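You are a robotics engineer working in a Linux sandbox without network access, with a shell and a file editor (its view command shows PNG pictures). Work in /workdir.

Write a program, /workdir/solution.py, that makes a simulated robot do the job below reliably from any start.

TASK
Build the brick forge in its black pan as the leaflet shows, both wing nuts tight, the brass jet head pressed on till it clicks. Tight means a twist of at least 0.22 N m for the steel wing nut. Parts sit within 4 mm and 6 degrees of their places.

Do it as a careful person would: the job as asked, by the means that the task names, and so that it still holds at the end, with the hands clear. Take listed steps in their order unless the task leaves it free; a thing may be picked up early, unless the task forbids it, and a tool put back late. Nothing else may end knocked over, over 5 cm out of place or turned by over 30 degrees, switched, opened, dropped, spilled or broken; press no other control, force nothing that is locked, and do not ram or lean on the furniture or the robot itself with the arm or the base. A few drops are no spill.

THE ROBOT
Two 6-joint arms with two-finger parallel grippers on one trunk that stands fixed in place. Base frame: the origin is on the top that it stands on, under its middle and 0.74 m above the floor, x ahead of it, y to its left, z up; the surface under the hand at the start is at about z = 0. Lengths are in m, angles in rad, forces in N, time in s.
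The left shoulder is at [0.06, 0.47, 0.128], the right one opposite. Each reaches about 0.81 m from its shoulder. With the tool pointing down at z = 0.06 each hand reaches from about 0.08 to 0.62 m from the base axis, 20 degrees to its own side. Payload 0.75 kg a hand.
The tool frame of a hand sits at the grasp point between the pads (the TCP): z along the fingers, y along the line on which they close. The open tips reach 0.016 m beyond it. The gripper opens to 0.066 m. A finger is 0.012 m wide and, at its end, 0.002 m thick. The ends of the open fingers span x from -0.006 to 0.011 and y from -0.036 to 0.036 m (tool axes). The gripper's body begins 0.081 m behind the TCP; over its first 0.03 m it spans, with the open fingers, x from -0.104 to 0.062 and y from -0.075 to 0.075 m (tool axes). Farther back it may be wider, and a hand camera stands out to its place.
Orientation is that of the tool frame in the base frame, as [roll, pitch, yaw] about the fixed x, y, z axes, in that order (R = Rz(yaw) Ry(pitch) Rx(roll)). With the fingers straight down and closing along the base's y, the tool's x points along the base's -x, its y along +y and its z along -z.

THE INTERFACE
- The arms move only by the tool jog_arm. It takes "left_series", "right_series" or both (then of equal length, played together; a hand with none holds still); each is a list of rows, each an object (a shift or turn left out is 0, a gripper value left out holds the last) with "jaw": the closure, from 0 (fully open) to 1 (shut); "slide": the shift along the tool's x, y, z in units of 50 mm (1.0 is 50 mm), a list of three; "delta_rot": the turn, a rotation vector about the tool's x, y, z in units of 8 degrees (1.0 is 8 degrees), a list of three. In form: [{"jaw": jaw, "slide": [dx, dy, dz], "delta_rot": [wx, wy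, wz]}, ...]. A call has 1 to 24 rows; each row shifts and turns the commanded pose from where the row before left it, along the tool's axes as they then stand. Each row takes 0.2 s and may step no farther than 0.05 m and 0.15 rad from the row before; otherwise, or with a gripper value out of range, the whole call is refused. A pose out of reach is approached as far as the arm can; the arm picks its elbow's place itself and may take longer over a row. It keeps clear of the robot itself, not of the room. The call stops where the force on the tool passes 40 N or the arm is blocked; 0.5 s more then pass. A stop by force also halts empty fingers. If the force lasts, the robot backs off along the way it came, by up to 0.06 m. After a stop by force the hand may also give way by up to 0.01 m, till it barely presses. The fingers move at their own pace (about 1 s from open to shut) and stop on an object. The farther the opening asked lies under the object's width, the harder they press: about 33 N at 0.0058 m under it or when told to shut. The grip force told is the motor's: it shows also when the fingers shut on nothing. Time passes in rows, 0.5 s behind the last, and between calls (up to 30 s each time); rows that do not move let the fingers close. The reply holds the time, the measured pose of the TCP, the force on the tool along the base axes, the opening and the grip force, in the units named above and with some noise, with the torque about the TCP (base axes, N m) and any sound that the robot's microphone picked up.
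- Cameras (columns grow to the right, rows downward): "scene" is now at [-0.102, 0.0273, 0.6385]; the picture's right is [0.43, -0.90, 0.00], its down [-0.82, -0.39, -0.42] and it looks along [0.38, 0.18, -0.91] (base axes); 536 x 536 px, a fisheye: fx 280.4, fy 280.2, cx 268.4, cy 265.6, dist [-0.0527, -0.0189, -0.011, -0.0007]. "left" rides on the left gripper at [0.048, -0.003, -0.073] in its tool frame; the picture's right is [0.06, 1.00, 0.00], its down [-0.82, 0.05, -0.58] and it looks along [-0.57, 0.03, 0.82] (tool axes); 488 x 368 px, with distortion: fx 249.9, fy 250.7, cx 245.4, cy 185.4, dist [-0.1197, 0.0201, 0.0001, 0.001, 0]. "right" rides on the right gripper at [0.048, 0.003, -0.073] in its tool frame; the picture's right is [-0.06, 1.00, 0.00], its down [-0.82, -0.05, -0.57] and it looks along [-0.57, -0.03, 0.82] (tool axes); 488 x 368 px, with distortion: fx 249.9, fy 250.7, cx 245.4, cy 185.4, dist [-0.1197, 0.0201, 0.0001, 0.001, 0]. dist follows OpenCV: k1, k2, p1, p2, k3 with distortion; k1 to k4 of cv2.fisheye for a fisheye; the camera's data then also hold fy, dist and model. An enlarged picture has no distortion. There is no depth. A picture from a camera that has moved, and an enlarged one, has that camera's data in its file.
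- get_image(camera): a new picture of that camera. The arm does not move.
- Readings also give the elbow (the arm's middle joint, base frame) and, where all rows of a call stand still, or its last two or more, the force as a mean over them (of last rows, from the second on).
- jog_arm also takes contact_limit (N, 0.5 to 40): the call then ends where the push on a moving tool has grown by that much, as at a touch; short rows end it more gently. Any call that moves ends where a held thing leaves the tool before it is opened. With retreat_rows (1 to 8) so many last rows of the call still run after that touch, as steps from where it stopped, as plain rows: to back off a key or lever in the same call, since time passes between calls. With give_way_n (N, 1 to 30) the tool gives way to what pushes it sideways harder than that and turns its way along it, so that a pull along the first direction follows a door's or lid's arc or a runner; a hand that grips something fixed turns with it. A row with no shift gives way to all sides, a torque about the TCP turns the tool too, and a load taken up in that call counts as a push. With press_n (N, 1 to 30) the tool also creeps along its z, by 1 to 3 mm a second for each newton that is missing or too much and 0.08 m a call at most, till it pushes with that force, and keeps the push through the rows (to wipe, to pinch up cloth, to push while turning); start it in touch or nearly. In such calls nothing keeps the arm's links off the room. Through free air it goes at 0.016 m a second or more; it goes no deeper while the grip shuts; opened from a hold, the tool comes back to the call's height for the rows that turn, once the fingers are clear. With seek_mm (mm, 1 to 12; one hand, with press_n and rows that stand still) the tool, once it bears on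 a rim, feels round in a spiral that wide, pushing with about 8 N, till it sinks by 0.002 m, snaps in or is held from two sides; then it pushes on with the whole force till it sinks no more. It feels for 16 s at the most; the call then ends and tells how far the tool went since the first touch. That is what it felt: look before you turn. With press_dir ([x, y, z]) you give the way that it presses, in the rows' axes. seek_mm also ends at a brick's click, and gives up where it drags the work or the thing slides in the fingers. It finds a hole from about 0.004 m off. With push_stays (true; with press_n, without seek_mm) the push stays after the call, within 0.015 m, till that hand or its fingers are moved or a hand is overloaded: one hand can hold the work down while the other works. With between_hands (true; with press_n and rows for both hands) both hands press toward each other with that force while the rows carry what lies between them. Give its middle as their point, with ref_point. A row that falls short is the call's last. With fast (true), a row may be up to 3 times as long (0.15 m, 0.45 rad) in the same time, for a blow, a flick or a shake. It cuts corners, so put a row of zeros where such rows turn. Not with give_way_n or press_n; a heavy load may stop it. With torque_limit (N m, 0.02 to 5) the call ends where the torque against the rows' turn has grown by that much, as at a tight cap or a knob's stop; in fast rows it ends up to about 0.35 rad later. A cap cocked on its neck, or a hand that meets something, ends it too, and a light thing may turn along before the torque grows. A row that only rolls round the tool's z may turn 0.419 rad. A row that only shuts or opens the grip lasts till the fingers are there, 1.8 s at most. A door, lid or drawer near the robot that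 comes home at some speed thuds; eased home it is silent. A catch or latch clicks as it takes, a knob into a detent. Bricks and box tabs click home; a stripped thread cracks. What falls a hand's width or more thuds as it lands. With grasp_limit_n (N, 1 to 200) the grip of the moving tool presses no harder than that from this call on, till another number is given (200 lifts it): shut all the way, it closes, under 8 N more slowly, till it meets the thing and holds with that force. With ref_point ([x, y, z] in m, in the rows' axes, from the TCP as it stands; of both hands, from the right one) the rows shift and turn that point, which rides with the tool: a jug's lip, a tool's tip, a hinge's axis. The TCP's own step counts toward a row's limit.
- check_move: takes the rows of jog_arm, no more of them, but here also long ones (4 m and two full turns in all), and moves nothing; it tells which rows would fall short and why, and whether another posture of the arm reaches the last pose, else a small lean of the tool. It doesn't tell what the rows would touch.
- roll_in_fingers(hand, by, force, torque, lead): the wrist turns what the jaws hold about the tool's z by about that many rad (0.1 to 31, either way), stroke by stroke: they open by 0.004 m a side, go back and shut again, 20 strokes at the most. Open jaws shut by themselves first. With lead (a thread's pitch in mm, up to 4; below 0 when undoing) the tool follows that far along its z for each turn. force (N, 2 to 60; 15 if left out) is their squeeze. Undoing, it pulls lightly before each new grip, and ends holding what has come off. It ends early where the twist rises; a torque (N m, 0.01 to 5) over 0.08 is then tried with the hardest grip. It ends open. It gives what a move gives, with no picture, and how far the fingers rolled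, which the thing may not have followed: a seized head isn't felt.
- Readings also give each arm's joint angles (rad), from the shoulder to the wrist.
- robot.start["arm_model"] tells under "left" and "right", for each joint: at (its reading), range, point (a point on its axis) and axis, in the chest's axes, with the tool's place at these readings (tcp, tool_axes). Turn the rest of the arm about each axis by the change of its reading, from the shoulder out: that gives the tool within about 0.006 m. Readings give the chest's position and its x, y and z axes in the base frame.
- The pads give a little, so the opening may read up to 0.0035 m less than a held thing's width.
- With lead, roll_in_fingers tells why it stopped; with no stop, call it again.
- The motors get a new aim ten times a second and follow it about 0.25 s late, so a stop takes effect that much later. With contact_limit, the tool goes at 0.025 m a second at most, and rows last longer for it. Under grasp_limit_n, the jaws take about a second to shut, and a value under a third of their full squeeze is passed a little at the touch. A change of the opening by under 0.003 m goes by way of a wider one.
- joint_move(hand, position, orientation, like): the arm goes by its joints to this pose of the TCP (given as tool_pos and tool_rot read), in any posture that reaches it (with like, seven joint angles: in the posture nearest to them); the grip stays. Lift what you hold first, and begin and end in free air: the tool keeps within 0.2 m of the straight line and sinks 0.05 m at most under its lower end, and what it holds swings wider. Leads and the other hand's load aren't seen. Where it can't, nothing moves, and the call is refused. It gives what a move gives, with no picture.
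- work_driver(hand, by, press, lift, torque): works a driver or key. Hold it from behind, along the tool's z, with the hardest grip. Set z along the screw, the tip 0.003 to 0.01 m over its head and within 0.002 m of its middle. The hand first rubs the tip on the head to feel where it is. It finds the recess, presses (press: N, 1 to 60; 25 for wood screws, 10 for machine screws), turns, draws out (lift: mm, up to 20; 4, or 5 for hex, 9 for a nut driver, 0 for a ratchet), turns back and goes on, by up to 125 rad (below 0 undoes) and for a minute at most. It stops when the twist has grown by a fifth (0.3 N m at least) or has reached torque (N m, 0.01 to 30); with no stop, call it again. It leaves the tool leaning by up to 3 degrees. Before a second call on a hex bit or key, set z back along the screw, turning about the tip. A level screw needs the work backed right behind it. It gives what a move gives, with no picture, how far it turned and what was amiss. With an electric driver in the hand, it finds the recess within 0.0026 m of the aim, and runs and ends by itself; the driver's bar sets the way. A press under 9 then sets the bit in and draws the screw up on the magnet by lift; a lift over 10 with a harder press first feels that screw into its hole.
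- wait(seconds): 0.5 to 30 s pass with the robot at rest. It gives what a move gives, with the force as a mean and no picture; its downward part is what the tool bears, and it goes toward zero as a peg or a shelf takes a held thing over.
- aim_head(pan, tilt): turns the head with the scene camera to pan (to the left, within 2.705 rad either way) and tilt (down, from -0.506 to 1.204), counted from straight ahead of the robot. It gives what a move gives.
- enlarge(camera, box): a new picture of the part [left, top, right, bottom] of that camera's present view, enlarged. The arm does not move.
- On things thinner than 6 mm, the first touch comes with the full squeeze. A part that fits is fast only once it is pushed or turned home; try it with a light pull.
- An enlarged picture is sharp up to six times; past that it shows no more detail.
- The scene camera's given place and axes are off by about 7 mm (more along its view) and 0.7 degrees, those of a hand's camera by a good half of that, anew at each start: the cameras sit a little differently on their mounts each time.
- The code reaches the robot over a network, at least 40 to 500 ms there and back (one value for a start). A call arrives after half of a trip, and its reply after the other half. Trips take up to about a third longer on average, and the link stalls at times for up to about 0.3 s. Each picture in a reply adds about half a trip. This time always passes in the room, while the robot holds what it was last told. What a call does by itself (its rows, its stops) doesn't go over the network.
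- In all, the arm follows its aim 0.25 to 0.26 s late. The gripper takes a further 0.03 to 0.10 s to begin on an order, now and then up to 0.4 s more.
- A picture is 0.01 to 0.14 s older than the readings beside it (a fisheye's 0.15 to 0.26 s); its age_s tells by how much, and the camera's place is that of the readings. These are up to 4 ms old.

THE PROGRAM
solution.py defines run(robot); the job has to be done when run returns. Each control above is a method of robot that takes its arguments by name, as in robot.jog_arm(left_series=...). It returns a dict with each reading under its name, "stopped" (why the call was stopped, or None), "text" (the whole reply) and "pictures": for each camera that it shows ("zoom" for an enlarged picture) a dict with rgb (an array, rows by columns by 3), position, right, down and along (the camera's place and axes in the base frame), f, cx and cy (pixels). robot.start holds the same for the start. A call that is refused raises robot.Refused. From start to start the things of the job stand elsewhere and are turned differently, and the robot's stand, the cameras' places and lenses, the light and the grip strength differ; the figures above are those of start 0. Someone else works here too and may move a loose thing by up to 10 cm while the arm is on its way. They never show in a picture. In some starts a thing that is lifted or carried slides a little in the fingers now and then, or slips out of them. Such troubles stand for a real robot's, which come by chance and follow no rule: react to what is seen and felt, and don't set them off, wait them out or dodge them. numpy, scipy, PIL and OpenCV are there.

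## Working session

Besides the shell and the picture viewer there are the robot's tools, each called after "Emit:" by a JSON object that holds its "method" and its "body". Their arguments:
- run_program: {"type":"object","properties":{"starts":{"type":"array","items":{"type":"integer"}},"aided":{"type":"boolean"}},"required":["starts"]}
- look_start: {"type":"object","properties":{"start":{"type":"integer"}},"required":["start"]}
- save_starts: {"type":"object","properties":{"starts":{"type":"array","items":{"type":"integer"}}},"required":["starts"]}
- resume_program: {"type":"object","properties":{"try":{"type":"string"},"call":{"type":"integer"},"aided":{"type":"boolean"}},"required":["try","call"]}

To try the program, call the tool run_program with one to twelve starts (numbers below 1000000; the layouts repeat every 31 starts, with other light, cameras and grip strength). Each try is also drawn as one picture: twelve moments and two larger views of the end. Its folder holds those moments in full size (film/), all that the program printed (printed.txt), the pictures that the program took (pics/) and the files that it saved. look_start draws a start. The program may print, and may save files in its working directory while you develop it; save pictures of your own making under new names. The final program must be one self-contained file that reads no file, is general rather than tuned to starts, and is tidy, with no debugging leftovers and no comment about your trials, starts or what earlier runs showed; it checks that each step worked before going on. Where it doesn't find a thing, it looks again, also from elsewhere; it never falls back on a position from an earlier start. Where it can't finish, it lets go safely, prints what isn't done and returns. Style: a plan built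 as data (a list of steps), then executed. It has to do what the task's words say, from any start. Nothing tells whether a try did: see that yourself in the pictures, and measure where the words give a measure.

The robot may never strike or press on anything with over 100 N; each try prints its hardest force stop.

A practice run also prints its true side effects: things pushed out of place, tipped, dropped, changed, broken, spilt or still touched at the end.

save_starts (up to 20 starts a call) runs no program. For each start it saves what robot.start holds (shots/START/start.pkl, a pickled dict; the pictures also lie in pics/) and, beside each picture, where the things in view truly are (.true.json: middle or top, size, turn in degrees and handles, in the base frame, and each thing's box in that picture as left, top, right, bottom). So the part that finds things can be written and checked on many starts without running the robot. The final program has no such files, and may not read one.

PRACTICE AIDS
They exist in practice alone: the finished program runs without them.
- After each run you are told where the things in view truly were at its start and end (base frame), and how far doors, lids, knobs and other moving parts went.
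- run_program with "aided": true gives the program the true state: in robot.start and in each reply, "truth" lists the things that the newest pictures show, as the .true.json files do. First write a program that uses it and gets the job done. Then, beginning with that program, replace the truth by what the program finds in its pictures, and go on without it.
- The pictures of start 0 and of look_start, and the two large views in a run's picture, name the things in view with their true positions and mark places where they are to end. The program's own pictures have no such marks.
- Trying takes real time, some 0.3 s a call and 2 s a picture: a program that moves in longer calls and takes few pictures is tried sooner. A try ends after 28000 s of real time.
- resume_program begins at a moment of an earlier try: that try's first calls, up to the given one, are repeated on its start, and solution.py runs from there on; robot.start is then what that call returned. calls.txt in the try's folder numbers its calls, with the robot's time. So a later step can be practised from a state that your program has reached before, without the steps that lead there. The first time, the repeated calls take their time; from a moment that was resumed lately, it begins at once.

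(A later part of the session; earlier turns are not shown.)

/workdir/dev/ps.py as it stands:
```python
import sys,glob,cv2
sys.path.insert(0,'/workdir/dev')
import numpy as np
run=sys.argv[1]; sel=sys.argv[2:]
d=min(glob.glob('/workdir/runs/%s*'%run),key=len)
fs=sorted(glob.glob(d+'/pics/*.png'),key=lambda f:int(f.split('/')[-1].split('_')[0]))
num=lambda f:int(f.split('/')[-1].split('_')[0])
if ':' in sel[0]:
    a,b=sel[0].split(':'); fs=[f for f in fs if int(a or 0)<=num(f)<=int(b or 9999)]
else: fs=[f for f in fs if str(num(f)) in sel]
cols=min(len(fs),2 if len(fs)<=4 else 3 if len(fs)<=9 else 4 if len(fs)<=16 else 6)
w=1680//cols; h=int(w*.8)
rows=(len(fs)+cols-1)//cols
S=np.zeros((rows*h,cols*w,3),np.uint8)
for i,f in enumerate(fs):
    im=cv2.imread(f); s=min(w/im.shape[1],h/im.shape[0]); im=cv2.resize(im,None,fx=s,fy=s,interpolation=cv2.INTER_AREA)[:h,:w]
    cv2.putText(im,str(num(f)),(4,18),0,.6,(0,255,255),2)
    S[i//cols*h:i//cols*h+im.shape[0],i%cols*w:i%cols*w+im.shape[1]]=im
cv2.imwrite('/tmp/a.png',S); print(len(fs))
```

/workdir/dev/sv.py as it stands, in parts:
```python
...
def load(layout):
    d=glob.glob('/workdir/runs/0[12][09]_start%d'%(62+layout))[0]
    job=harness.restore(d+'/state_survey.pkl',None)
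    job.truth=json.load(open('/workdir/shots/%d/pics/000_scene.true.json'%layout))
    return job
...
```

View /tmp/a.png

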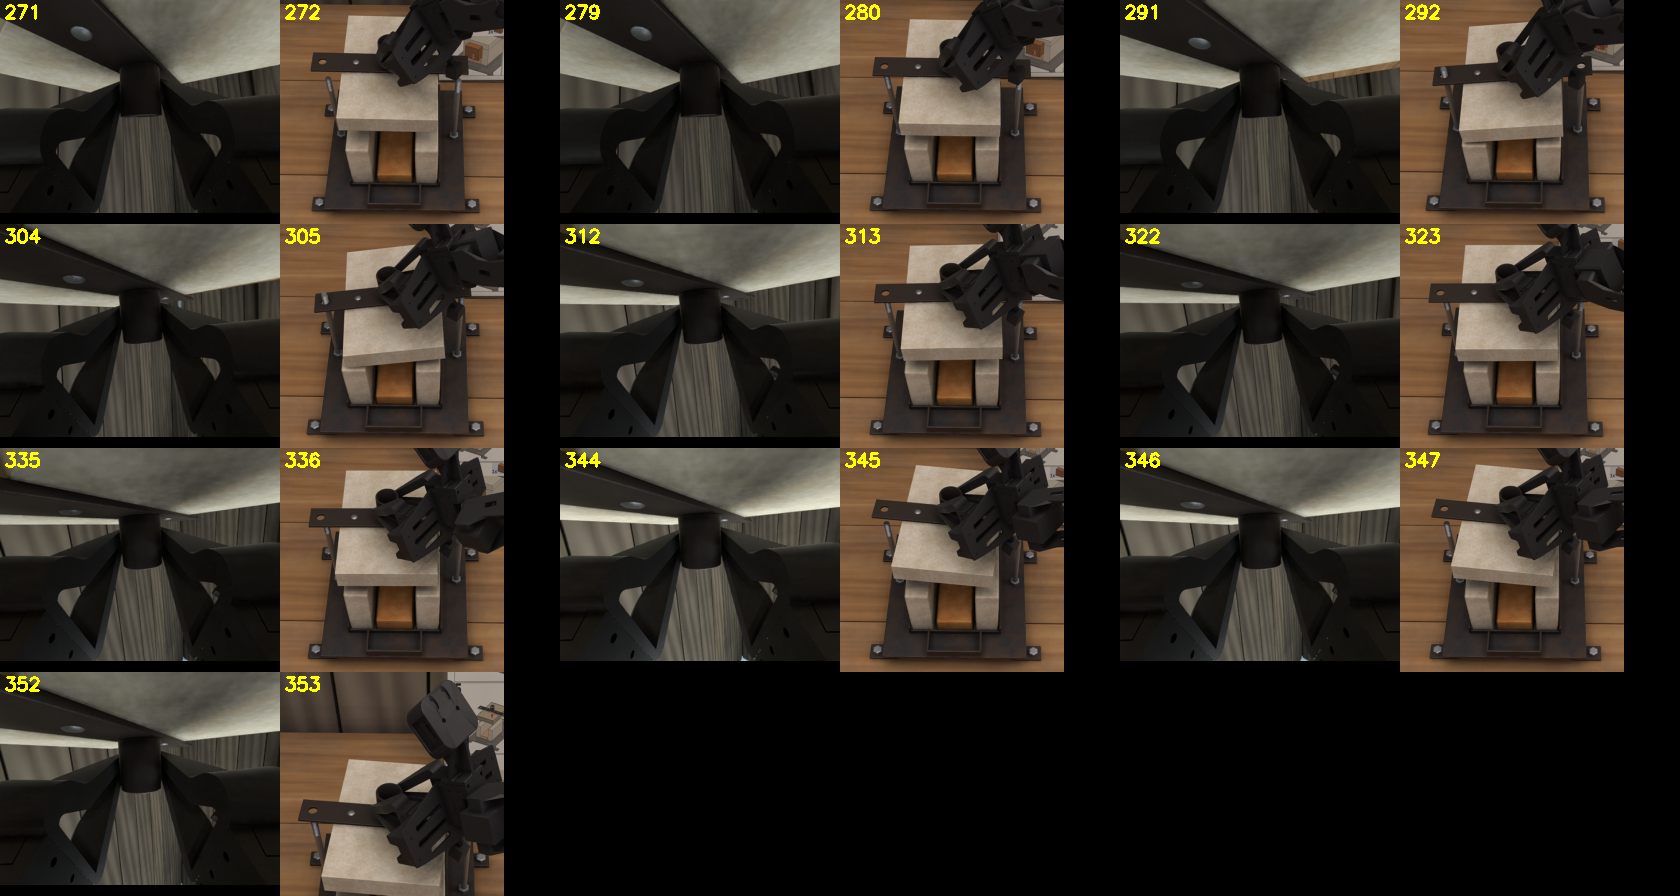

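```bash
cd /workdir; cat src/p8*.py
```

```text
# ---------------------------------------------------------------- the steps

NUT_START_Z, NUT_SEAT_Z = ROD_Z - 0.0045, ROOF_Z + STRAP_Z + 0.0015
RUN_DOWN = 33.5     # turn from the start of the thread that leaves a nut just over the strap
STROKE_END = 2.6    # of the last joint, either way
CAUGHT = 6.5        # N of pull that a nut withstands only on its thread
TIGHT = 0.6         # N m as read; this includes the joint's own friction
DOOR_Z = 0.055


def make_room(job, step):
    """Moves away the parts that the growing forge would wall in."""
    bare = job.obstacles([name for name in job.loose() if PARTS[name] in KINDS])
    ghosts, frames = [], dict(pan=job.world.at('pan'))
    for later in (later for later in PLAN if later.lead is not None):
        for name in (name for name in job.loose() if PARTS[name] == later.kind):
            now, then = (job.access(name, job.world.at(name), obstacles) for obstacles in (bare, bare + ghosts))
            task = job.aside(name, ghosts) if then > max(now + 0.05, 1.6) else None
            if task:
                job.set_down(job.pick(task))
        frames[later.kind] = frames[later.base] @ later.place
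        ghosts.append((frames[later.kind], SHAPES[later.kind]))


def set_in(job, step):
    """Lets a part down into its place."""
    task = job.fetch(step)
    job.lower(task)
    job.release(task.name, task.side)
    job.confirm(task)
    return task


def start_nut(job, step):
    """Sets a nut on its rod and gives it its first turn; a light pull tells that the thread has caught."""
    task = job.fetch(step)
    side, arm = task.side, job.arms[task.side]
    task = task._replace(place=task.place @ turn(Z, job.world.joints(side, job.tool_for(task))[5] + STROKE_END))
    job.travel(side, job.tool_for(task, task.lead))
    for press in (0.003, 0.005, 0.007):
        job.bring(side, job.tool_for(task, shift(z=task.touch + 0.01)), 0.001)
        job.check_hold(task, ['pan'])
        job.bring(side, job.tool_for(task, shift(z=task.touch + 0.003)), 0.0006)
        job.move(side, job.tool_for(task, shift(z=-press)), 0.002, free=False)
        if arm.roll(2 * STROKE_END, 0.23):
            raise Trouble(f'the {task.name} does not turn')
        before = job.world.tool(side)
        for lift in (0.003, 0.005, 0.007):
            job.move(side, shift(z=lift) @ before, 0.002, free=False)
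            if arm.force[2] < -CAUGHT:
                job.let_go(task.name, side, OPEN)
                return task
        job.move(side, shift(z=0.015) @ before, 0.003)
        arm.roll(-2 * STROKE_END)
    raise Trouble(f'the thread of the {task.name} does not catch')


def nut_task(job, step):
    """The task by which a nut came onto the step's rod."""
    return next(task for task in job.done if task and np.allclose(task.place[:2, 3], step.place[:2, 3]))


def turn_nut(job, task, angle, doubt=3):
    """Notes that a nut has been screwed down by this angle, give or take doubt (degrees)."""
    yaw = heading(inv(job.world.at('pan')) @ job.world.at(task.name)) - angle
    job.turned[task.name] = job.turned.get(task.name, 2 * STROKE_END) + angle
    height = max(NUT_START_Z - PITCH * job.turned[task.name] / (2 * np.pi), NUT_SEAT_Z)
    job.world.seat(task.name, 'pan', planar(*task.place[:2, 3], yaw, height), spread(np.array([0.4, 0.4, 1]), np.array([1, 1, doubt])))


def see_wings(job, task):
    """Looks how far a nut has truly followed the fingers."""
    view, found = job.hand_view(task.side), []
    job.world.loosen('roof', spread(0.5, 0.4))
    job.study(view, ['pan', 'roof'])
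    for ahead in np.arange(-90, 90, 22.5) * DEG:
        turn_nut(job, task, ahead, 8)
        fit = job.world.measure(view, task.name, need=np.inf)
        found += [(fit.share, ahead - fit.motion[5])] if fit else []
        turn_nut(job, task, -ahead)
    share, ahead = max(found, default=(0, 0))
    if share < 0.6:
        raise Trouble(f'the {task.name} is not seen on its rod')
    turn_nut(job, task, ahead)
    job.study(view, [task.name])


def regrip_nut(job, task):
    """Brings the open hand to a nut on its rod, turned well back, and shuts it on the hub."""
    world, side, arm = job.world, task.side, job.arms[task.side]

    def grasp():
        goals = world.at(task.name) @ turn(Z, np.array([0, np.pi])) @ tool_pose(0.021 * Z)
        return goals[np.argmin(np.abs(world.joints(side, goals)[:, 5] + 1.3))]

    turn_nut(job, task, 0)
    if np.linalg.norm((world.tool(side) - grasp())[:3, 3]) > 0.01:
        job.park(OTHER[side])
        arm.grip(OPEN)
        job.travel(side, grasp() @ shift(z=-0.035))
        see_wings(job, task)
        job.bring(side, world.tool(side) @ shift(*(inv(world.tool(side)) @ grasp())[:3, 3]), 0.003)
    if arm.roll(world.joints(side, grasp())[5] - arm.q[5]):
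        raise Trouble('the open hand met something')
    job.bring(side, grasp(), 0.001, 4)
    arm.grip(0)
    if not job.grips(task.name, side):
        raise Trouble(f'the fingers did not close on the hub of the {task.name}')


def screw(job, task, enough):
    """Screws a nut down by half turns, until it has made enough turns or is tight.  Tells whether it is tight."""
    arm = job.arms[task.side]
    for stroke in range(20):
        regrip_nut(job, task)
        start, far = arm.q[5], job.turned[task.name] + np.pi < RUN_DOWN + 1
        end = min(start + np.pi, 2.9)
        met = arm.roll(end - start, 0.27 if far else 0.14, torque_limit=0.2 if far else 0.12)
        for _ in range(60 if met else 0):
            if abs(arm.torque[2]) > TIGHT or arm.q[5] > end - 0.02:
                break
            arm.roll(0.1 if abs(arm.torque[2]) < 0.35 else 0.035, 0.04)
        tight, slipped = abs(arm.torque[2]) > TIGHT, not job.grips(task.name, task.side)
        turn_nut(job, task, arm.q[5] - start)
        if met:
            arm.roll(-0.15)
        arm.grip(OPEN)
        if met or slipped or stroke % 4 == 0:
            see_wings(job, task)
        if tight or job.turned[task.name] > enough:
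            return tight
    raise Trouble(f'the {task.name} does not get tight')


def run_down(job, step):
    """Runs a nut down to just over the strap.  Tightened alone, it would lever the roof up."""
    task = nut_task(job, step)
    if screw(job, task, RUN_DOWN - np.pi / 2):
        raise Trouble(f'the {task.name} binds above the strap')
    return task


def tighten(job, step):
    """Screws a nut down until it withstands the twist TIGHT, and looks whether it bears on the strap."""
    task = nut_task(job, step)._replace(place=step.place)
    screw(job, task, np.inf)
    job.move(task.side, shift(z=0.035) @ job.world.tool(task.side), 0.01)
    job.world.loosen(task.name, spread(np.array([0, 0, 3]), 0))
    if job.look(task.side, task.name, ['pan']) and job.offset(task)[0][2] > 0.003:
        raise Trouble(f'the {task.name} binds above the strap')
    return task


def press_on(job, step):
    """Sets the jet head on the tube and presses until it clicks."""
    job.world.seat('tube', 'roof', job.done[-1].place, spread(np.array([0.7, 0.7, 0.3]), 1.2))
    task = job.fetch(step)
    side, arm = task.side, job.arms[task.side]
    job.lower(task)
    seat = job.tool_for(task)
    for depth in np.arange(0.006, 0.04, 0.003):
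        if arm.clicked or arm.force[2] > 32:
            break
        job.follow(side, (shift(z=-depth) @ seat)[None], free=False)
    arm.unload()
    if not arm.clicked:
        raise Trouble('the jet head did not click')
    job.release(task.name, task.side)
    return task


def lean_in(job, task):
    """Stands the held door in its slot against the outer rim, leaning away from the roof so that the fingers have room."""
    job.lower(task)
    job.move(task.side, job.tool_for(task, shift(-0.006, 0, 0.0015)), 0.002, free=False)
    job.release(task.name, task.side)
    job.world.loosen(task.name, spread(2, 6))
    if not job.look(task.side, task.name, ['pan']):
        raise Trouble('the door is not seen in its slot')


def push_upright(job, step, task):
    """Pushes the top of the leaning door toward the walls with the shut fingers."""
    world, side, pan = job.world, task.side, job.world.at('pan')

    def tips(p):
        return pose((pan @ task.place @ task.tool)[:3, :3], p) @ shift(-0.003, 0, -0.016)

    inward, across = pan[:3, 0], world.at('door')[:3, 1]
    top = apply(world.at('door'), DOOR_Z * Z) + 0.011 * across * np.sign(across @ inward)
    job.arms[side].grip(0)
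    if np.linalg.norm(world.tool(side)[:3, 3] - top) > 0.1:
        job.travel(side, tips(top) @ shift(z=-0.04))
        job.look(side, 'door', ['pan'])
    job.bring(side, tips(top + 0.006 * Z), 0.001)
    job.move(side, tips(top - 0.003 * Z), 0.003, free=False)
    job.move(side, tips(apply(world.at('pan') @ step.place, (DOOR_Z - 0.008) * Z) + 0.008 * inward), 0.002, free=False)
    job.move(side, world.tool(side) @ shift(z=-0.05), 0.008)
    job.arms[side].grip(OPEN)
    world.loosen('door', spread(2, np.array([10, 1, 2])))
    job.look(side, 'door', ['pan'])
    job.park(side)


def stand_door(job, step):
    """Leans the door into its slot and pushes it upright.  If its foot has caught on the inner rim, it is set in anew."""
    world, pan = job.world, job.world.at('pan')
    if 'door' not in world.poses or np.linalg.norm((inv(pan) @ world.at('door') - step.place)[:3, 3]) > 0.012:
        lean_in(job, job.fetch(step._replace(place=DOOR_LEANING)))
    elif tilt(world.at('door')) > 14 * DEG:
        task = job.tried[-1]
        yaw = heading(inv(pan @ task.place) @ world.at('door'))
        world.poses['door'] = world.at('door') @ turn(Z, wrap(yaw, np.pi) - yaw)
        lean_in(job, job.pick(task._replace(opening=task.grip.width + 0.008)))
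    push_upright(job, step, job.tried[-1])
    task = job.arrived(step)
    if not task:
        raise Trouble('the door is not seen in its place')
    return task


DOOR_LEAN = 17 * DEG
DOOR_LEANING = shift(-0.129 + 0.01 * np.tan(DOOR_LEAN), 0, FLOOR_Z) @ turn(Y, -DOOR_LEAN) @ planar(0.016, 0, np.pi / 2)
UPRIGHT = np.zeros(1)

PLAN = [
    Step('make room around the pan', make_room),
    Step('lay the hearth tile', set_in, 'tile', 'pan', planar(-0.0165, 0, 0, FLOOR_Z), shift(z=0.028), 0.008),
    Step('stand the back wall', set_in, 'back', 'pan', planar(0.0755, 0, np.pi / 2, FLOOR_Z), shift(z=0.04), 0.016),
    Step('stand the right wall', set_in, 'wall', 'pan', shift(-0.0165, -0.0475, FLOOR_Z), shift(-0.012, 0, 0.04), 0.016),
    Step('stand the left wall', set_in, 'wall', 'pan', shift(-0.0165, 0.0475, FLOOR_Z), shift(-0.012, 0, 0.04), 0.016),
    Step('lay the roof on', set_in, 'roof', 'pan', shift(z=ROOF_Z), shift(z=0.035), 0.016),
    Step('start the left wing nut', start_nut, 'nut', 'pan', shift(0, ROD_Y, NUT_START_Z), shift(z=0.02), 0.0045, UPRIGHT),
    Step('run the left wing nut down', run_down, 'nut', 'pan', shift(0, ROD_Y, NUT_SEAT_Z)),
    Step('start the right wing nut', start_nut, 'nut', 'pan', shift(0, -ROD_Y, NUT_START_Z), shift(z=0.02), 0.0045, UPRIGHT),
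    Step('run the right wing nut down', run_down, 'nut', 'pan', shift(0, -ROD_Y, NUT_SEAT_Z)),
    Step('tighten the right wing nut', tighten, 'nut', 'pan', shift(0, -ROD_Y, NUT_SEAT_Z)),
    Step('tighten the left wing nut', tighten, 'nut', 'pan', shift(0, ROD_Y, NUT_SEAT_Z)),
    Step('tighten the right wing nut again', tighten, 'nut', 'pan', shift(0, -ROD_Y, NUT_SEAT_Z)),
    Step('put the burner tube in', set_in, 'tube', 'roof', shift(z=COLLAR_Z - FLANGE_Z), shift(z=0.07), 0.052),
    Step('press the jet head on', press_on, 'jet', 'tube', shift(z=TUBE_Z - 0.015), shift(z=0.04), 0.015),
    Step('stand the door in its slot', stand_door, 'door', 'pan', planar(-0.1125, 0, np.pi / 2, FLOOR_Z), shift(-0.008, 0, 0.03), 0.01),
]
ATTEMPTS = 8


def prepare(job):
    """Finds everything and learns the errors of both arms."""
    job.robot.aim_head(pan=0, tilt=1.1)
    job.world.head = view_pose(job.robot.get_image(camera='scene')['pictures']['scene'])
    job.survey(least=1.45)
    if 'pan' in job.missing():
        job.search()
    if 'pan' in job.missing():
        raise Trouble('the pan is not in sight')
    job.placed.append('pan')
    for side in ('right', 'left'):
        job.calibrate(side)
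    job.search()
    job.begun = True


def carry_out(job, step):
    """Does one step, with fresh looks and other grasps after a trouble."""
    job.tried = []
    for attempt in range(ATTEMPTS):
        try:
            if attempt:
                job.recover()
            task = job.arrived(step) if job.tried else None
            if not task:
                if step.lead is not None and not any(PARTS[name] == step.kind for name in job.loose()):
                    job.survey()
                    job.search()
                task = step.action(job, step)
        except (Trouble, job.robot.Refused) as trouble:
            print(f'{step.title}: {trouble}')
        else:
            job.done.append(task)
            job.placed += [task.name] if task and task.name not in job.placed else []
            return
    raise Trouble(f'could not {step.title}')


def run(robot):
    job = Job(robot)
    try:
        prepare(job)
        for step in PLAN:
            carry_out(job, step)
        for side in job.arms:
            job.park(side)
        print('The forge is built.')
    except (Trouble, robot.Refused) as trouble:
        print(f'Stopped: {trouble}.  Not done:', ', '.join(step.title for step in PLAN[len(job.done):]))
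        try:
            job.recover()
        except (Trouble, robot.Refused) as trouble:
            print(f'The hands are not clear: {trouble}')
```

```bash
cd /workdir; cat > dev/cams.py <<'E'
import json,glob,sys,numpy as np
np.set_printoptions(precision=3,suppress=True)
d=min(glob.glob('/workdir/runs/%s*'%sys.argv[1]),key=len)
a,b=map(int,sys.argv[2].split(':'))
num=lambda f:int(f.split('/')[-1].split('_')[0])
for f in sorted(glob.glob(d+'/pics/*.json'),key=num):
    if not a<=num(f)<=b or 'true' in f: continue
    j=json.load(open(f))
    if j['position'][2]<0.6: print(num(f),np.array(j['position']),np.array(j['along']),np.array(j['right']))
E
python dev/cams.py 043_start205 0:330
```

```text
0 [0.247 0.192 0.377] [ 0.567  0.042 -0.823] [-0.057  0.998  0.012]
0 [ 0.231 -0.07   0.354] [ 0.568 -0.044 -0.822] [ 0.056  0.998 -0.015]
20 [ 0.213 -0.042  0.274] [ 0.546 -0.175 -0.819] [ 0.302  0.953 -0.003]
22 [ 0.258 -0.189  0.257] [ 0.46   0.586 -0.667] [-0.815  0.577 -0.054]
26 [ 0.405 -0.176  0.271] [-0.305  0.409 -0.86 ] [-0.827 -0.561  0.027]
33 [0.392 0.175 0.274] [-0.305 -0.487 -0.818] [ 0.847 -0.532  0.001]
35 [0.256 0.186 0.26 ] [ 0.442 -0.619 -0.649] [0.82  0.572 0.014]
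38 [0.219 0.045 0.27 ] [ 0.56   0.164 -0.812] [-0.257  0.966  0.017]
48 [0.277 0.169 0.131] [ 0.809 -0.143 -0.57 ] [0.182 0.983 0.011]
52 [0.285 0.168 0.107] [ 0.804 -0.141 -0.577] [0.184 0.983 0.018]
56 [0.296 0.165 0.073] [ 0.808 -0.132 -0.574] [0.177 0.984 0.023]
60 [0.296 0.166 0.085] [ 0.806 -0.13  -0.578] [0.182 0.983 0.032]
67 [ 0.299 -0.001  0.129] [ 0.823  0.035 -0.566] [-0.022  0.999  0.03 ]
72 [ 0.3   -0.001  0.119] [ 0.82   0.039 -0.571] [-0.022  0.999  0.036]
86 [ 0.301 -0.001  0.106] [ 0.831  0.013 -0.557] [-0.004  1.     0.018]
97 [ 0.301 -0.001  0.106] [ 0.824  0.018 -0.566] [-0.006  1.     0.024]
104 [ 0.301 -0.     0.117] [ 0.817  0.03  -0.576] [-0.017  0.999  0.028]
112 [0.3   0.    0.106] [ 0.824  0.026 -0.566] [-0.015  1.     0.024]
125 [0.298 0.001 0.106] [ 0.828  0.025 -0.56 ] [-0.014  1.     0.024]
137 [ 0.3   -0.001  0.118] [ 0.827  0.032 -0.561] [-0.014  0.999  0.036]
144 [ 0.3   -0.002  0.105] [ 0.832  0.028 -0.555] [-0.018  1.     0.023]
150 [ 0.299 -0.003  0.105] [ 0.835  0.03  -0.55 ] [-0.02   1.     0.023]
158 [ 0.299 -0.     0.118] [ 0.835  0.021 -0.549] [-0.013  1.     0.018]
171 [ 0.301 -0.001  0.104] [ 0.842  0.017 -0.539] [-0.01   1.     0.016]
176 [ 0.301 -0.002  0.105] [ 0.838  0.024 -0.545] [-0.019  1.     0.015]
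179 [ 0.299 -0.001  0.115] [ 0.834  0.028 -0.552] [-0.014  0.999  0.03 ]
187 [ 0.297 -0.     0.104] [ 0.84   0.022 -0.542] [-0.015  1.     0.017]
193 [ 0.297 -0.001  0.104] [ 0.843  0.021 -0.538] [-0.014  1.     0.018]
196 [ 0.297 -0.001  0.104] [ 0.843  0.022 -0.538] [-0.015  1.     0.017]
233 [0.471 0.217 0.107] [-0.936 -0.001 -0.353] [ 0.009 -1.    -0.019]
239 [0.456 0.211 0.086] [-0.937  0.001 -0.349] [ 0.004 -1.    -0.015]
241 [0.437 0.212 0.056] [-0.94  -0.002 -0.342] [ 0.009 -1.    -0.018]
245 [0.435 0.213 0.068] [-0.941  0.    -0.338] [ 0.007 -1.    -0.02 ]
253 [ 0.293 -0.001  0.113] [ 0.935  0.031 -0.353] [-0.031  1.     0.006]
257 [ 0.294 -0.001  0.101] [ 0.936  0.028 -0.351] [-0.023  1.     0.017]
263 [ 0.294 -0.     0.087] [ 0.941  0.017 -0.337] [-0.014  1.     0.012]
274 [ 0.295 -0.001  0.087] [ 0.942  0.022 -0.336] [-0.02  1.    0.01]
278 [ 0.294 -0.     0.103] [ 0.937  0.026 -0.347] [-0.023  1.     0.012]
285 [ 0.294 -0.     0.087] [ 0.943  0.017 -0.332] [-0.013  1.     0.012]
298 [0.293 0.    0.087] [ 0.944  0.018 -0.331] [-0.015  1.     0.012]
305 [0.294 0.    0.103] [ 0.936  0.021 -0.35 ] [-0.015  1.     0.021]
317 [ 0.298 -0.002  0.087] [ 0.942  0.024 -0.335] [-0.02   1.     0.015]
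330 [ 0.294 -0.002  0.088] [ 0.939  0.027 -0.342] [-0.021  1.     0.021]
```

```bash
cd /workdir; python dev/ps.py 043_start205 72 73 86 87 97 98 112 113 263
```

```text
9
```

View /tmp/a.png

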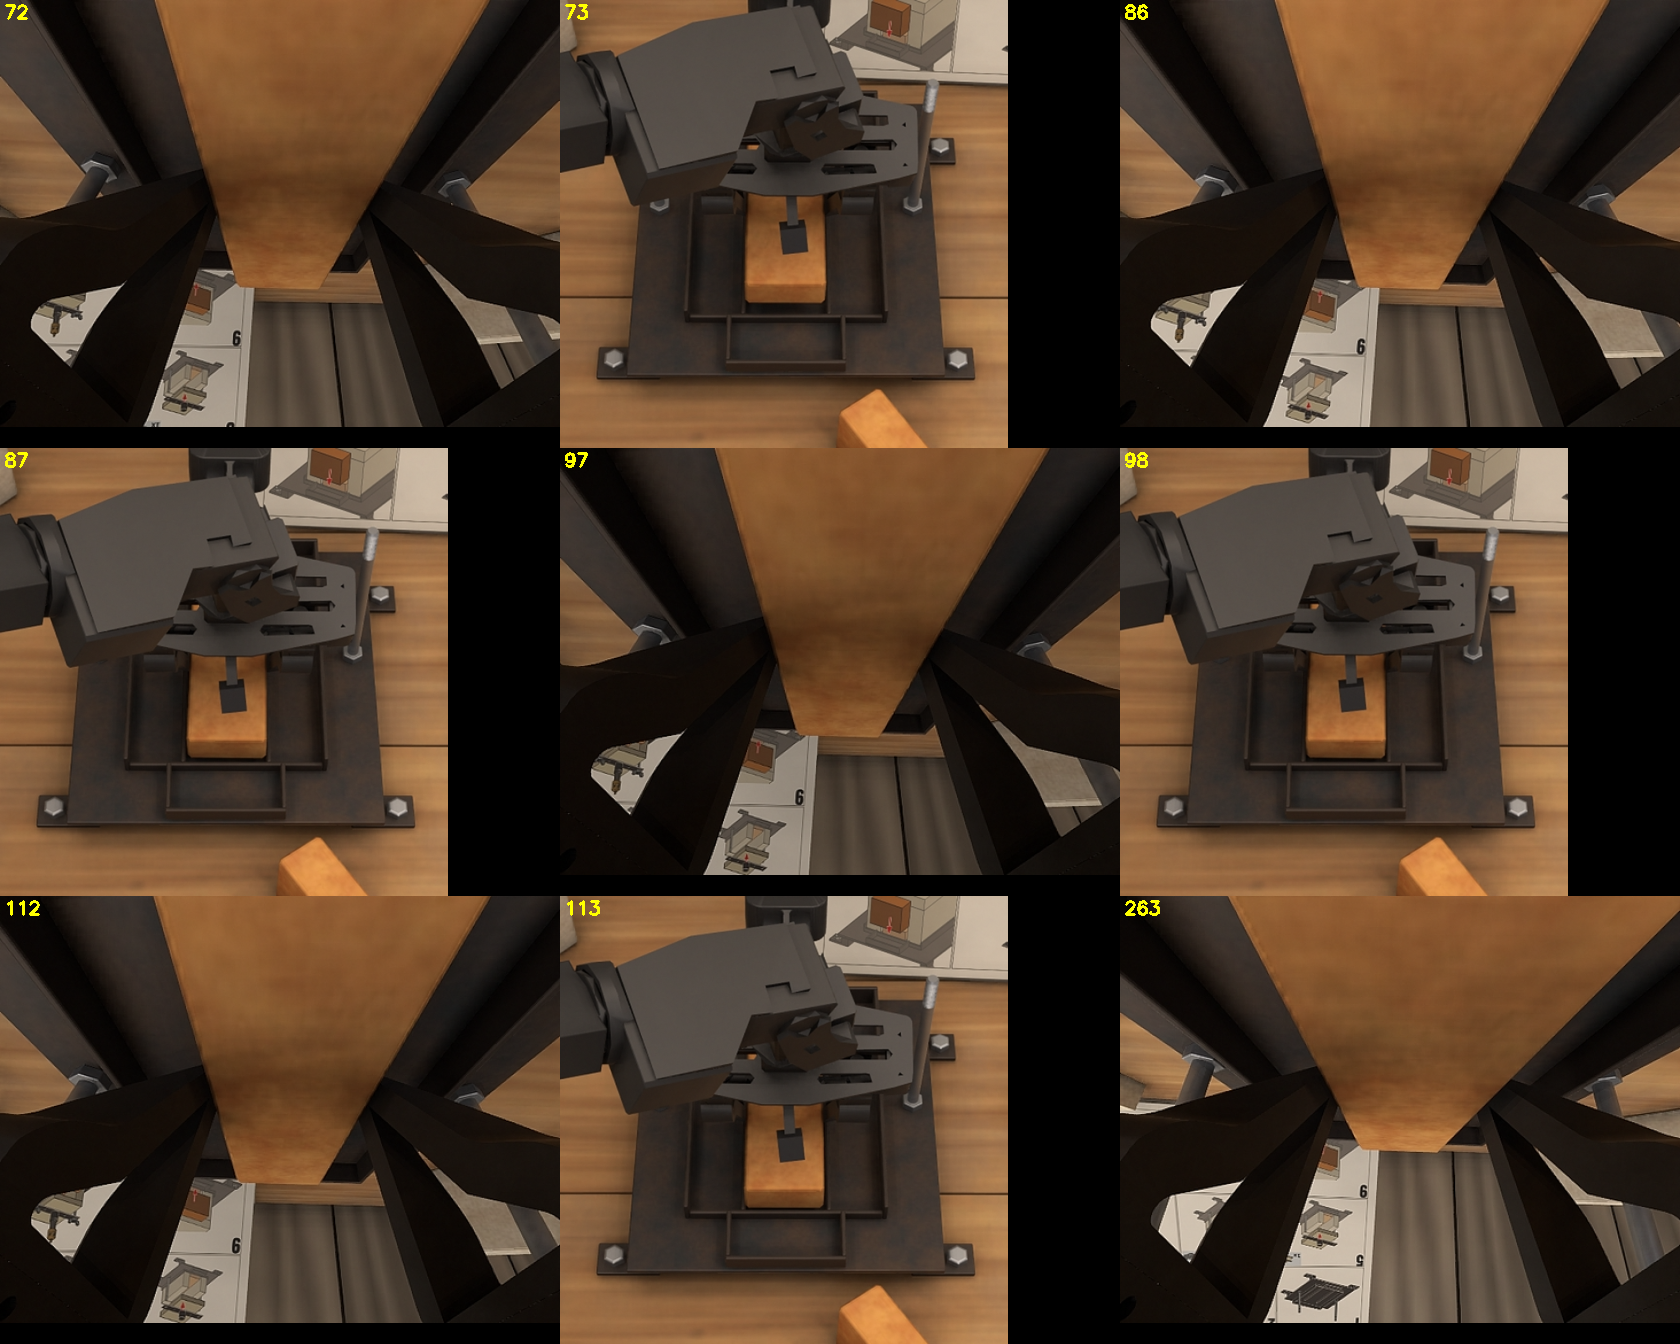

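```bash
cd /workdir; cat src/p1*.py; cat dev/run_full.py; ls dev | tr '\n' ' '
```

```text
# ---------------------------------------------------------------- shapes

COLOURS = dict(wood=(190, 135, 80), orange=(228, 140, 62), white=(215, 200, 172), black=(62, 54, 50),
               steel=(160, 158, 160), brass=(190, 135, 25), iron=(74, 60, 52), hole=(30, 24, 20),
               plank=(165, 120, 80), finger=(32, 28, 25), paper=(170, 165, 160), room=(110, 100, 88))


def features(rgb):
    """Brightness and two colour ratios on a log scale, so that steps do not depend on exposure."""
    log = np.log(np.asarray(rgb, np.float32) + 12)
    r, g, b = log[..., 0], log[..., 1], log[..., 2]
    return np.stack([(r + g + b) / 3, 1.5 * (r - b), 2.0 * (r - g)], -1)


class Solid:
    """A convex piece.  Without a colour it only hides things; weight is the trust in its edges."""

    def __init__(self, points, colour=None, weight=1.0, rounding=0.0, radius=None):
        points = np.asarray(points, float)
        hull = ConvexHull(points)
        faces = hull.equations
        self.paint, self.colour = colour, features(COLOURS[colour]) if colour else np.full(3, np.nan)
        self.weight, self.rounding, self.radius = weight if colour else 0.0, rounding, radius
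        self.matt = colour != 'brass'       # highlights hide the creases of a shiny piece
        self.planes = faces[np.unique(np.round(faces, 5) + 0.0, axis=0, return_index=True)[1]]
        self.triangles = points[hull.simplices]
        i, k = np.nonzero(hull.neighbors > np.arange(len(faces))[:, None])
        n1, n2 = faces[i, :3], faces[hull.neighbors[i, k], :3]
        edges = np.stack([self.triangles[i, (k + 1) % 3], self.triangles[i, (k + 2) % 3], n1, n2])
        self.edges = edges[:, (n1 * n2).sum(1) < 0.9999]
        self.middle, self.half = (points.max(0) + points.min(0)) / 2, np.ptp(points, axis=0) / 2
        self.reach = np.linalg.norm(points - self.middle, axis=1).max()

    def hit(self, origin, rays):
        """Indices of the rays that meet the solid, their lengths and the normals met."""
        c = self.middle - origin
        k = np.flatnonzero(c @ c - (rays @ c) ** 2 < self.reach ** 2)
        slope = rays[k] @ self.planes[:, :3].T
        t = -(self.planes[:, :3] @ origin + self.planes[:, 3]) / np.where(slope == 0, 1e-12, slope)
        entries = np.where(slope < 0, t, -np.inf)
        near = entries.max(1)
        ok = (near > 0) & (near < np.where(slope >= 0, t, np.inf).min(1))
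        return k[ok], near[ok], self.planes[entries[ok].argmax(1), :3]

    def gap(self, points):
        """Distance of points (one a column) from the solid, never overstated; below zero inside it."""
        d = np.abs(points - self.middle[:, None])
        d = np.array([np.hypot(d[0], d[1]) - self.radius, d[2] - self.half[2]]) if self.radius else d - self.half[:, None]
        outline = np.linalg.norm(np.maximum(d, 0), axis=0) + np.minimum(d.max(0), 0)
        return outline if self.radius else np.maximum(outline, (self.planes[:, :3] @ points + self.planes[:, 3:]).max(0))

    def skin(self, step):
        points = []
        for a, b, c in self.triangles:
            n = int(np.linalg.norm([a - b, b - c, c - a], axis=1).max() / step * 1.5) + 1
            u, v = np.nonzero(np.add.outer(np.arange(n + 1), np.arange(n + 1)) <= n)
            points.append(a + np.outer(u / n, b - a) + np.outer(v / n, c - a))
        points = np.vstack([self.edges[0], self.edges[1]] + points)
        return points[np.unique(np.round(points / step), axis=0, return_index=True)[1]]


def box(xs, ys, zs, *look, **options):
    return Solid(list(itertools.product(xs, ys, zs)), *look, **options)


def lathe(profile, colour=None, weight=1.0, at=(0, 0), sides=24, phase=0.0):
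    angles = phase + np.arange(sides) * 2 * np.pi / sides
    points = [(at[0] + r * np.cos(a), at[1] + r * np.sin(a), z) for r, z in profile for a in angles]
    return Solid(points, colour, weight, radius=max(r for r, _ in profile))


def cylinder(r, z0, z1, *look, **options):
    return lathe([(r, z0), (r, z1)], *look, **options)


def slices(*levels):
    return [(x, y, z) for z, xs, ys in levels for x in xs for y in ys]


def brick(sx, sy, sz, colour):
    levels = ((0.0015, 0), (0.0003, 0.004), (0.0003, sz))
    corners = [(a * (sx / 2 - inset), b * (sy / 2 - inset), z) for inset, z in levels for a in (-1, 1) for b in (-1, 1)]
    return [Solid(corners, colour, rounding=0.0017)]


FLOOR_Z = 0.028     # top of the pan's plate
ROOF_Z = 0.113      # top of the walls
STRAP_Z = 0.0255    # top of the roof's strap over the roof's underside
COLLAR_Z = 0.061
ROD_Y, ROD_Z = 0.089, 0.1515
PITCH = 0.00125
FLANGE_Z, TUBE_Z = 0.052, 0.115
HUB_R, HUB_Z = 0.0093, 0.0132


def pan_shape():
    """The pan; its origin is on the table between the rods and its x points to the back."""
    def rim(xs, ys, top):
        return box(xs, ys, (FLOOR_Z, top), 'black', 0.3)

    solids = [box((-0.1346, 0.097), (-0.104, 0.104), (FLOOR_Z - 0.003, FLOOR_Z), 'black'),
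              rim((0.093, 0.096), (-0.0674, 0.0674), 0.0432), rim((-0.0955, -0.0925), (-0.0674, 0.0674), 0.0355),
              rim((-0.132, -0.129), (-0.0395, 0.0395), 0.038)]
    for s in (-1, 1):
        solids += [lathe([(0.004, FLOOR_Z), (0.004, ROD_Z - 0.001), (0.003, ROD_Z)], 'steel', at=(0, s * ROD_Y), sides=16),
                   cylinder(0.0068, FLOOR_Z, FLOOR_Z + 0.006, 'steel', 0.4, at=(0, s * ROD_Y), sides=6, phase=np.pi / 2),
                   rim((-0.0955, 0.096), (s * 0.0644, s * 0.0674), 0.0432),
                   rim((-0.0925, 0.0588), (s * 0.0275, s * 0.0305), 0.0315),
                   rim((-0.132, -0.0955), (s * 0.0365, s * 0.0395), 0.038)]
        for x in (-0.1113, 0.0737):
            solids += [box((x - 0.0123, x + 0.0123), (s * 0.08, s * 0.1282), (0, 0.0028), 'black'),
                       cylinder(0.0068, 0.0028, 0.0088, 'steel', 0.4, at=(x, s * 0.1163), sides=6)]
    return solids


def nut_shape():
    wing = [(0.008, 0.0035), (0.0213, 0.0085), (0.0236, 0.0225), (0.0215, 0.025), (0.0145, 0.025), (0.008, HUB_Z)]
    return [cylinder(HUB_R, 0, HUB_Z, 'steel'), cylinder(0.0053, HUB_Z, HUB_Z + 1e-4, 'hole')] + [
        Solid([(s * x, y, z) for x, z in wing for y in (-0.00225, 0.00225)], 'steel') for s in (-1, 1)]


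SHAPES = dict(
    pan=pan_shape(),
    tile=brick(0.15, 0.0514, 0.0247, 'orange'),
    back=brick(0.126, 0.0314, 0.0847, 'white'),
    wall=brick(0.15, 0.0314, 0.0847, 'white'),
    door=brick(0.07, 0.0314, 0.0547, 'orange'),
    roof=[box((-0.0915, 0.0915), (-0.0627, 0.0627), (0, 0.025), 'white', rounding=0.0005),
          box((-0.0163, 0.0163), (-0.1035, 0.1035), (0.0225, STRAP_Z), 'iron'),
          cylinder(0.0142, STRAP_Z, COLLAR_Z, 'iron')],
    nut=nut_shape(),
    tube=[lathe([(0.0095, 0), (0.0104, 0.002), (0.0104, TUBE_Z - 0.0032), (0.009, TUBE_Z)], 'iron'),
          cylinder(0.0145, FLANGE_Z, 0.0585, 'iron')],
    jet=[lathe([(0.0144, 0), (0.015, 0.0006), (0.0148, 0.033), (0.013, 0.0368), (0.0048, 0.0388)], 'brass'),
         lathe([(0.0048, 0.038), (0.0048, 0.0435), (0.0034, 0.0448)], 'brass'), cylinder(0.0034, 0.044, 0.054, 'brass')],
    leaflet=[Solid(slices((0, (-0.095, -0.093), (-0.21, 0.21)), (0.265, (0.056, 0.058), (-0.21, 0.21))), 'paper'),
             box((-0.093, 0.0965), (-0.21, 0.21), (0, 0.002), 'paper')])

SHOULDERS = dict(left=np.array([0.06, 0.47, 0.128]), right=np.array([0.06, -0.47, 0.128]))
OTHER = dict(left='right', right='left')
# The bench, its holder for the tube and the wall behind it, in the frame of the pan, which is bolted to the bench.
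TABLE = [box((-0.46, 0.34), (-0.6, 0.6), (-0.03, 0), 'wood', 0)]
HOLDER = [box((-0.176, -0.129), (-0.441, -0.271), (0, 0.006), 'plank'), box((-0.176, -0.129), (-0.441, -0.392), (0.006, 0.04), 'iron')]
SHED = [box((0.36, 0.4), (-0.7, 0.7), (0, 1))]
TRUNK = [cylinder(0.06, 0, 0.03, sides=8), Solid(slices((0, (-0.03, 0.035), (-0.03, 0.03)), (0.4, (-0.14, -0.08), (-0.03, 0.03))))]
TRUNK += [cylinder(r, 0, top, at=p[:2], sides=8) for p in SHOULDERS.values() for r, top in ((0.115, 0.025), (0.075, 0.16))]
TRUNK += [box((x - 0.21, x), (y - 0.06, y + 0.06), (0, 0.085)) for x, y, _ in SHOULDERS.values()]


def finger_shape(s):
    """One finger in the tool's axes, with its pad at y = 0."""
    tip = (0.016, (-0.003, 0.009), (0, s * 0.001))
    middle = (-0.032, (-0.025, 0.020), (s * 0.004, s * 0.025))
    root = (-0.055, (-0.032, 0.028), (s * 0.008, s * 0.028))
    carriage = (-0.075, (-0.03, 0.026), (s * 0.008, s * 0.04))
    return [Solid(slices(tip, middle), 'finger'), Solid(slices(middle, root)), Solid(slices(root, carriage))]


FINGERS = {s: finger_shape(s) for s in (-1, 1)}
PALM = [box((-0.026, 0.018), (-0.076, 0.076), (-0.102, -0.071)), box((-0.042, 0.022), (-0.032, 0.032), (-0.22, -0.1)),
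        box((-0.12, -0.035), (-0.03, 0.03), (-0.15, -0.095))]
LENS = [box((0.018, 0.061), (-0.014, 0.014), (-0.09, -0.066))]
LINK = [box((-0.035, 0.035), (-0.045, 0.045), (-0.02, 0.32))]


def skin(solids, step):
    return np.vstack([solid.skin(step) for solid in solids])


FINGER_SKINS = {s: skin(FINGERS[s], 0.007) for s in FINGERS}
PALM_SKIN = skin(PALM + LENS, 0.016)
SKINS = {kind: skin(solids, 0.01) for kind, solids in SHAPES.items() if kind not in ('pan', 'leaflet')}


def finger_points(opening):
    return np.vstack([points + s * opening / 2 * Y for s, points in FINGER_SKINS.items()])


def lying(kind, R):
    """Pose of a part that is turned by R and lies on the table with its middle over the origin."""
    points = apply(R, SKINS[kind])
    return pose(p=-np.r_[(points.max(0) + points.min(0))[:2] / 2, points[:, 2].min()]) @ R


# The ways in which a part may rest so that it can be gripped; the first is upright.
ON_END, ON_SIDE = turn(Y, np.pi / 2), turn(X, np.pi / 2)
FALLS = dict(door=[ON_END, ON_SIDE], tube=[ON_END], jet=[ON_END],
             nut=[turn(Y, pitch * DEG) @ turn(Z, roll * DEG) for pitch, roll in ((90, 74), (90, 106), (121, 90))])
RESTS = {kind: [np.eye(4)] + [lying(kind, R) for R in FALLS.get(kind, [])] for kind in SHAPES}
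# Further ways in which a part may lie after a fall: its tilts about its x and about its y (degrees).
ASKEW = {kind: [lying(kind, turn(axis, angle * DEG)) for axis, angles in zip((X, Y), tilts) for angle in angles]
         for kind, tilts in dict(tile=((30,), (15,)), back=((90, 25, 55), (15,)), wall=((90, 25, 55), (15,)), roof=((15,), (15,)),
                                 door=((25, 60), (25, 60)), tube=((), (70, 110)), jet=(), nut=()).items()}


def attitude(kind, T):
    """The number of the rest that a part at T is nearest to."""
    return int(np.argmax([rest[2, :3] @ T[2, :3] for rest in RESTS[kind]]))


def ground(kind, T):
    """The frame under the middle of a part at T that is level if the part lies in one of its rests."""
    return T @ inv(RESTS[kind][attitude(kind, T)])


import sys; sys.path.insert(0,'/workdir/dev')
from harness import *
run=full()
__pycache__ ba0.py ba0b.py ba1.pkl ba1.py ba2.pkl ba2.py ba3.pkl ba3.py build.sh cams.pkl cams.py drops.py dv.py e1.py e2.py e3.py e4.py e5.py e6.py e7.py e8.py e9.py ed.py g2.py grid.py harness.py jl.py kfit.py kin0.py lagfit.py lagfit2.py lagfit3.py lastpics.py lg.py lim.py lim2.py log.txt mass.py mass2.py p7_old.txt p7_prev.txt p7_prev2.txt plot.py ps.py pull.py re1.py right.py rt.py run_first5.py run_full.py sceneT.pkl sheet.py sol.py src_043 survey_truth.pkl sv.py t1.py t10.py t11.py t12.py t13.py t14.py t2.py t20.py t21.py t22.py t23.py t24.py t25.py t26.py t27.py t3.py t30.py t31.py t32.py t33.py t34.py t35.py t36.py t37.py t38.py t39.py t4.py t40.py t41.py t42.py t43.py t5.py t6.py t7.py t8.py t9.py top.py topple.py vis0.py vs.py w0.pkl x1.py x2.py x3.py x4.py 
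```

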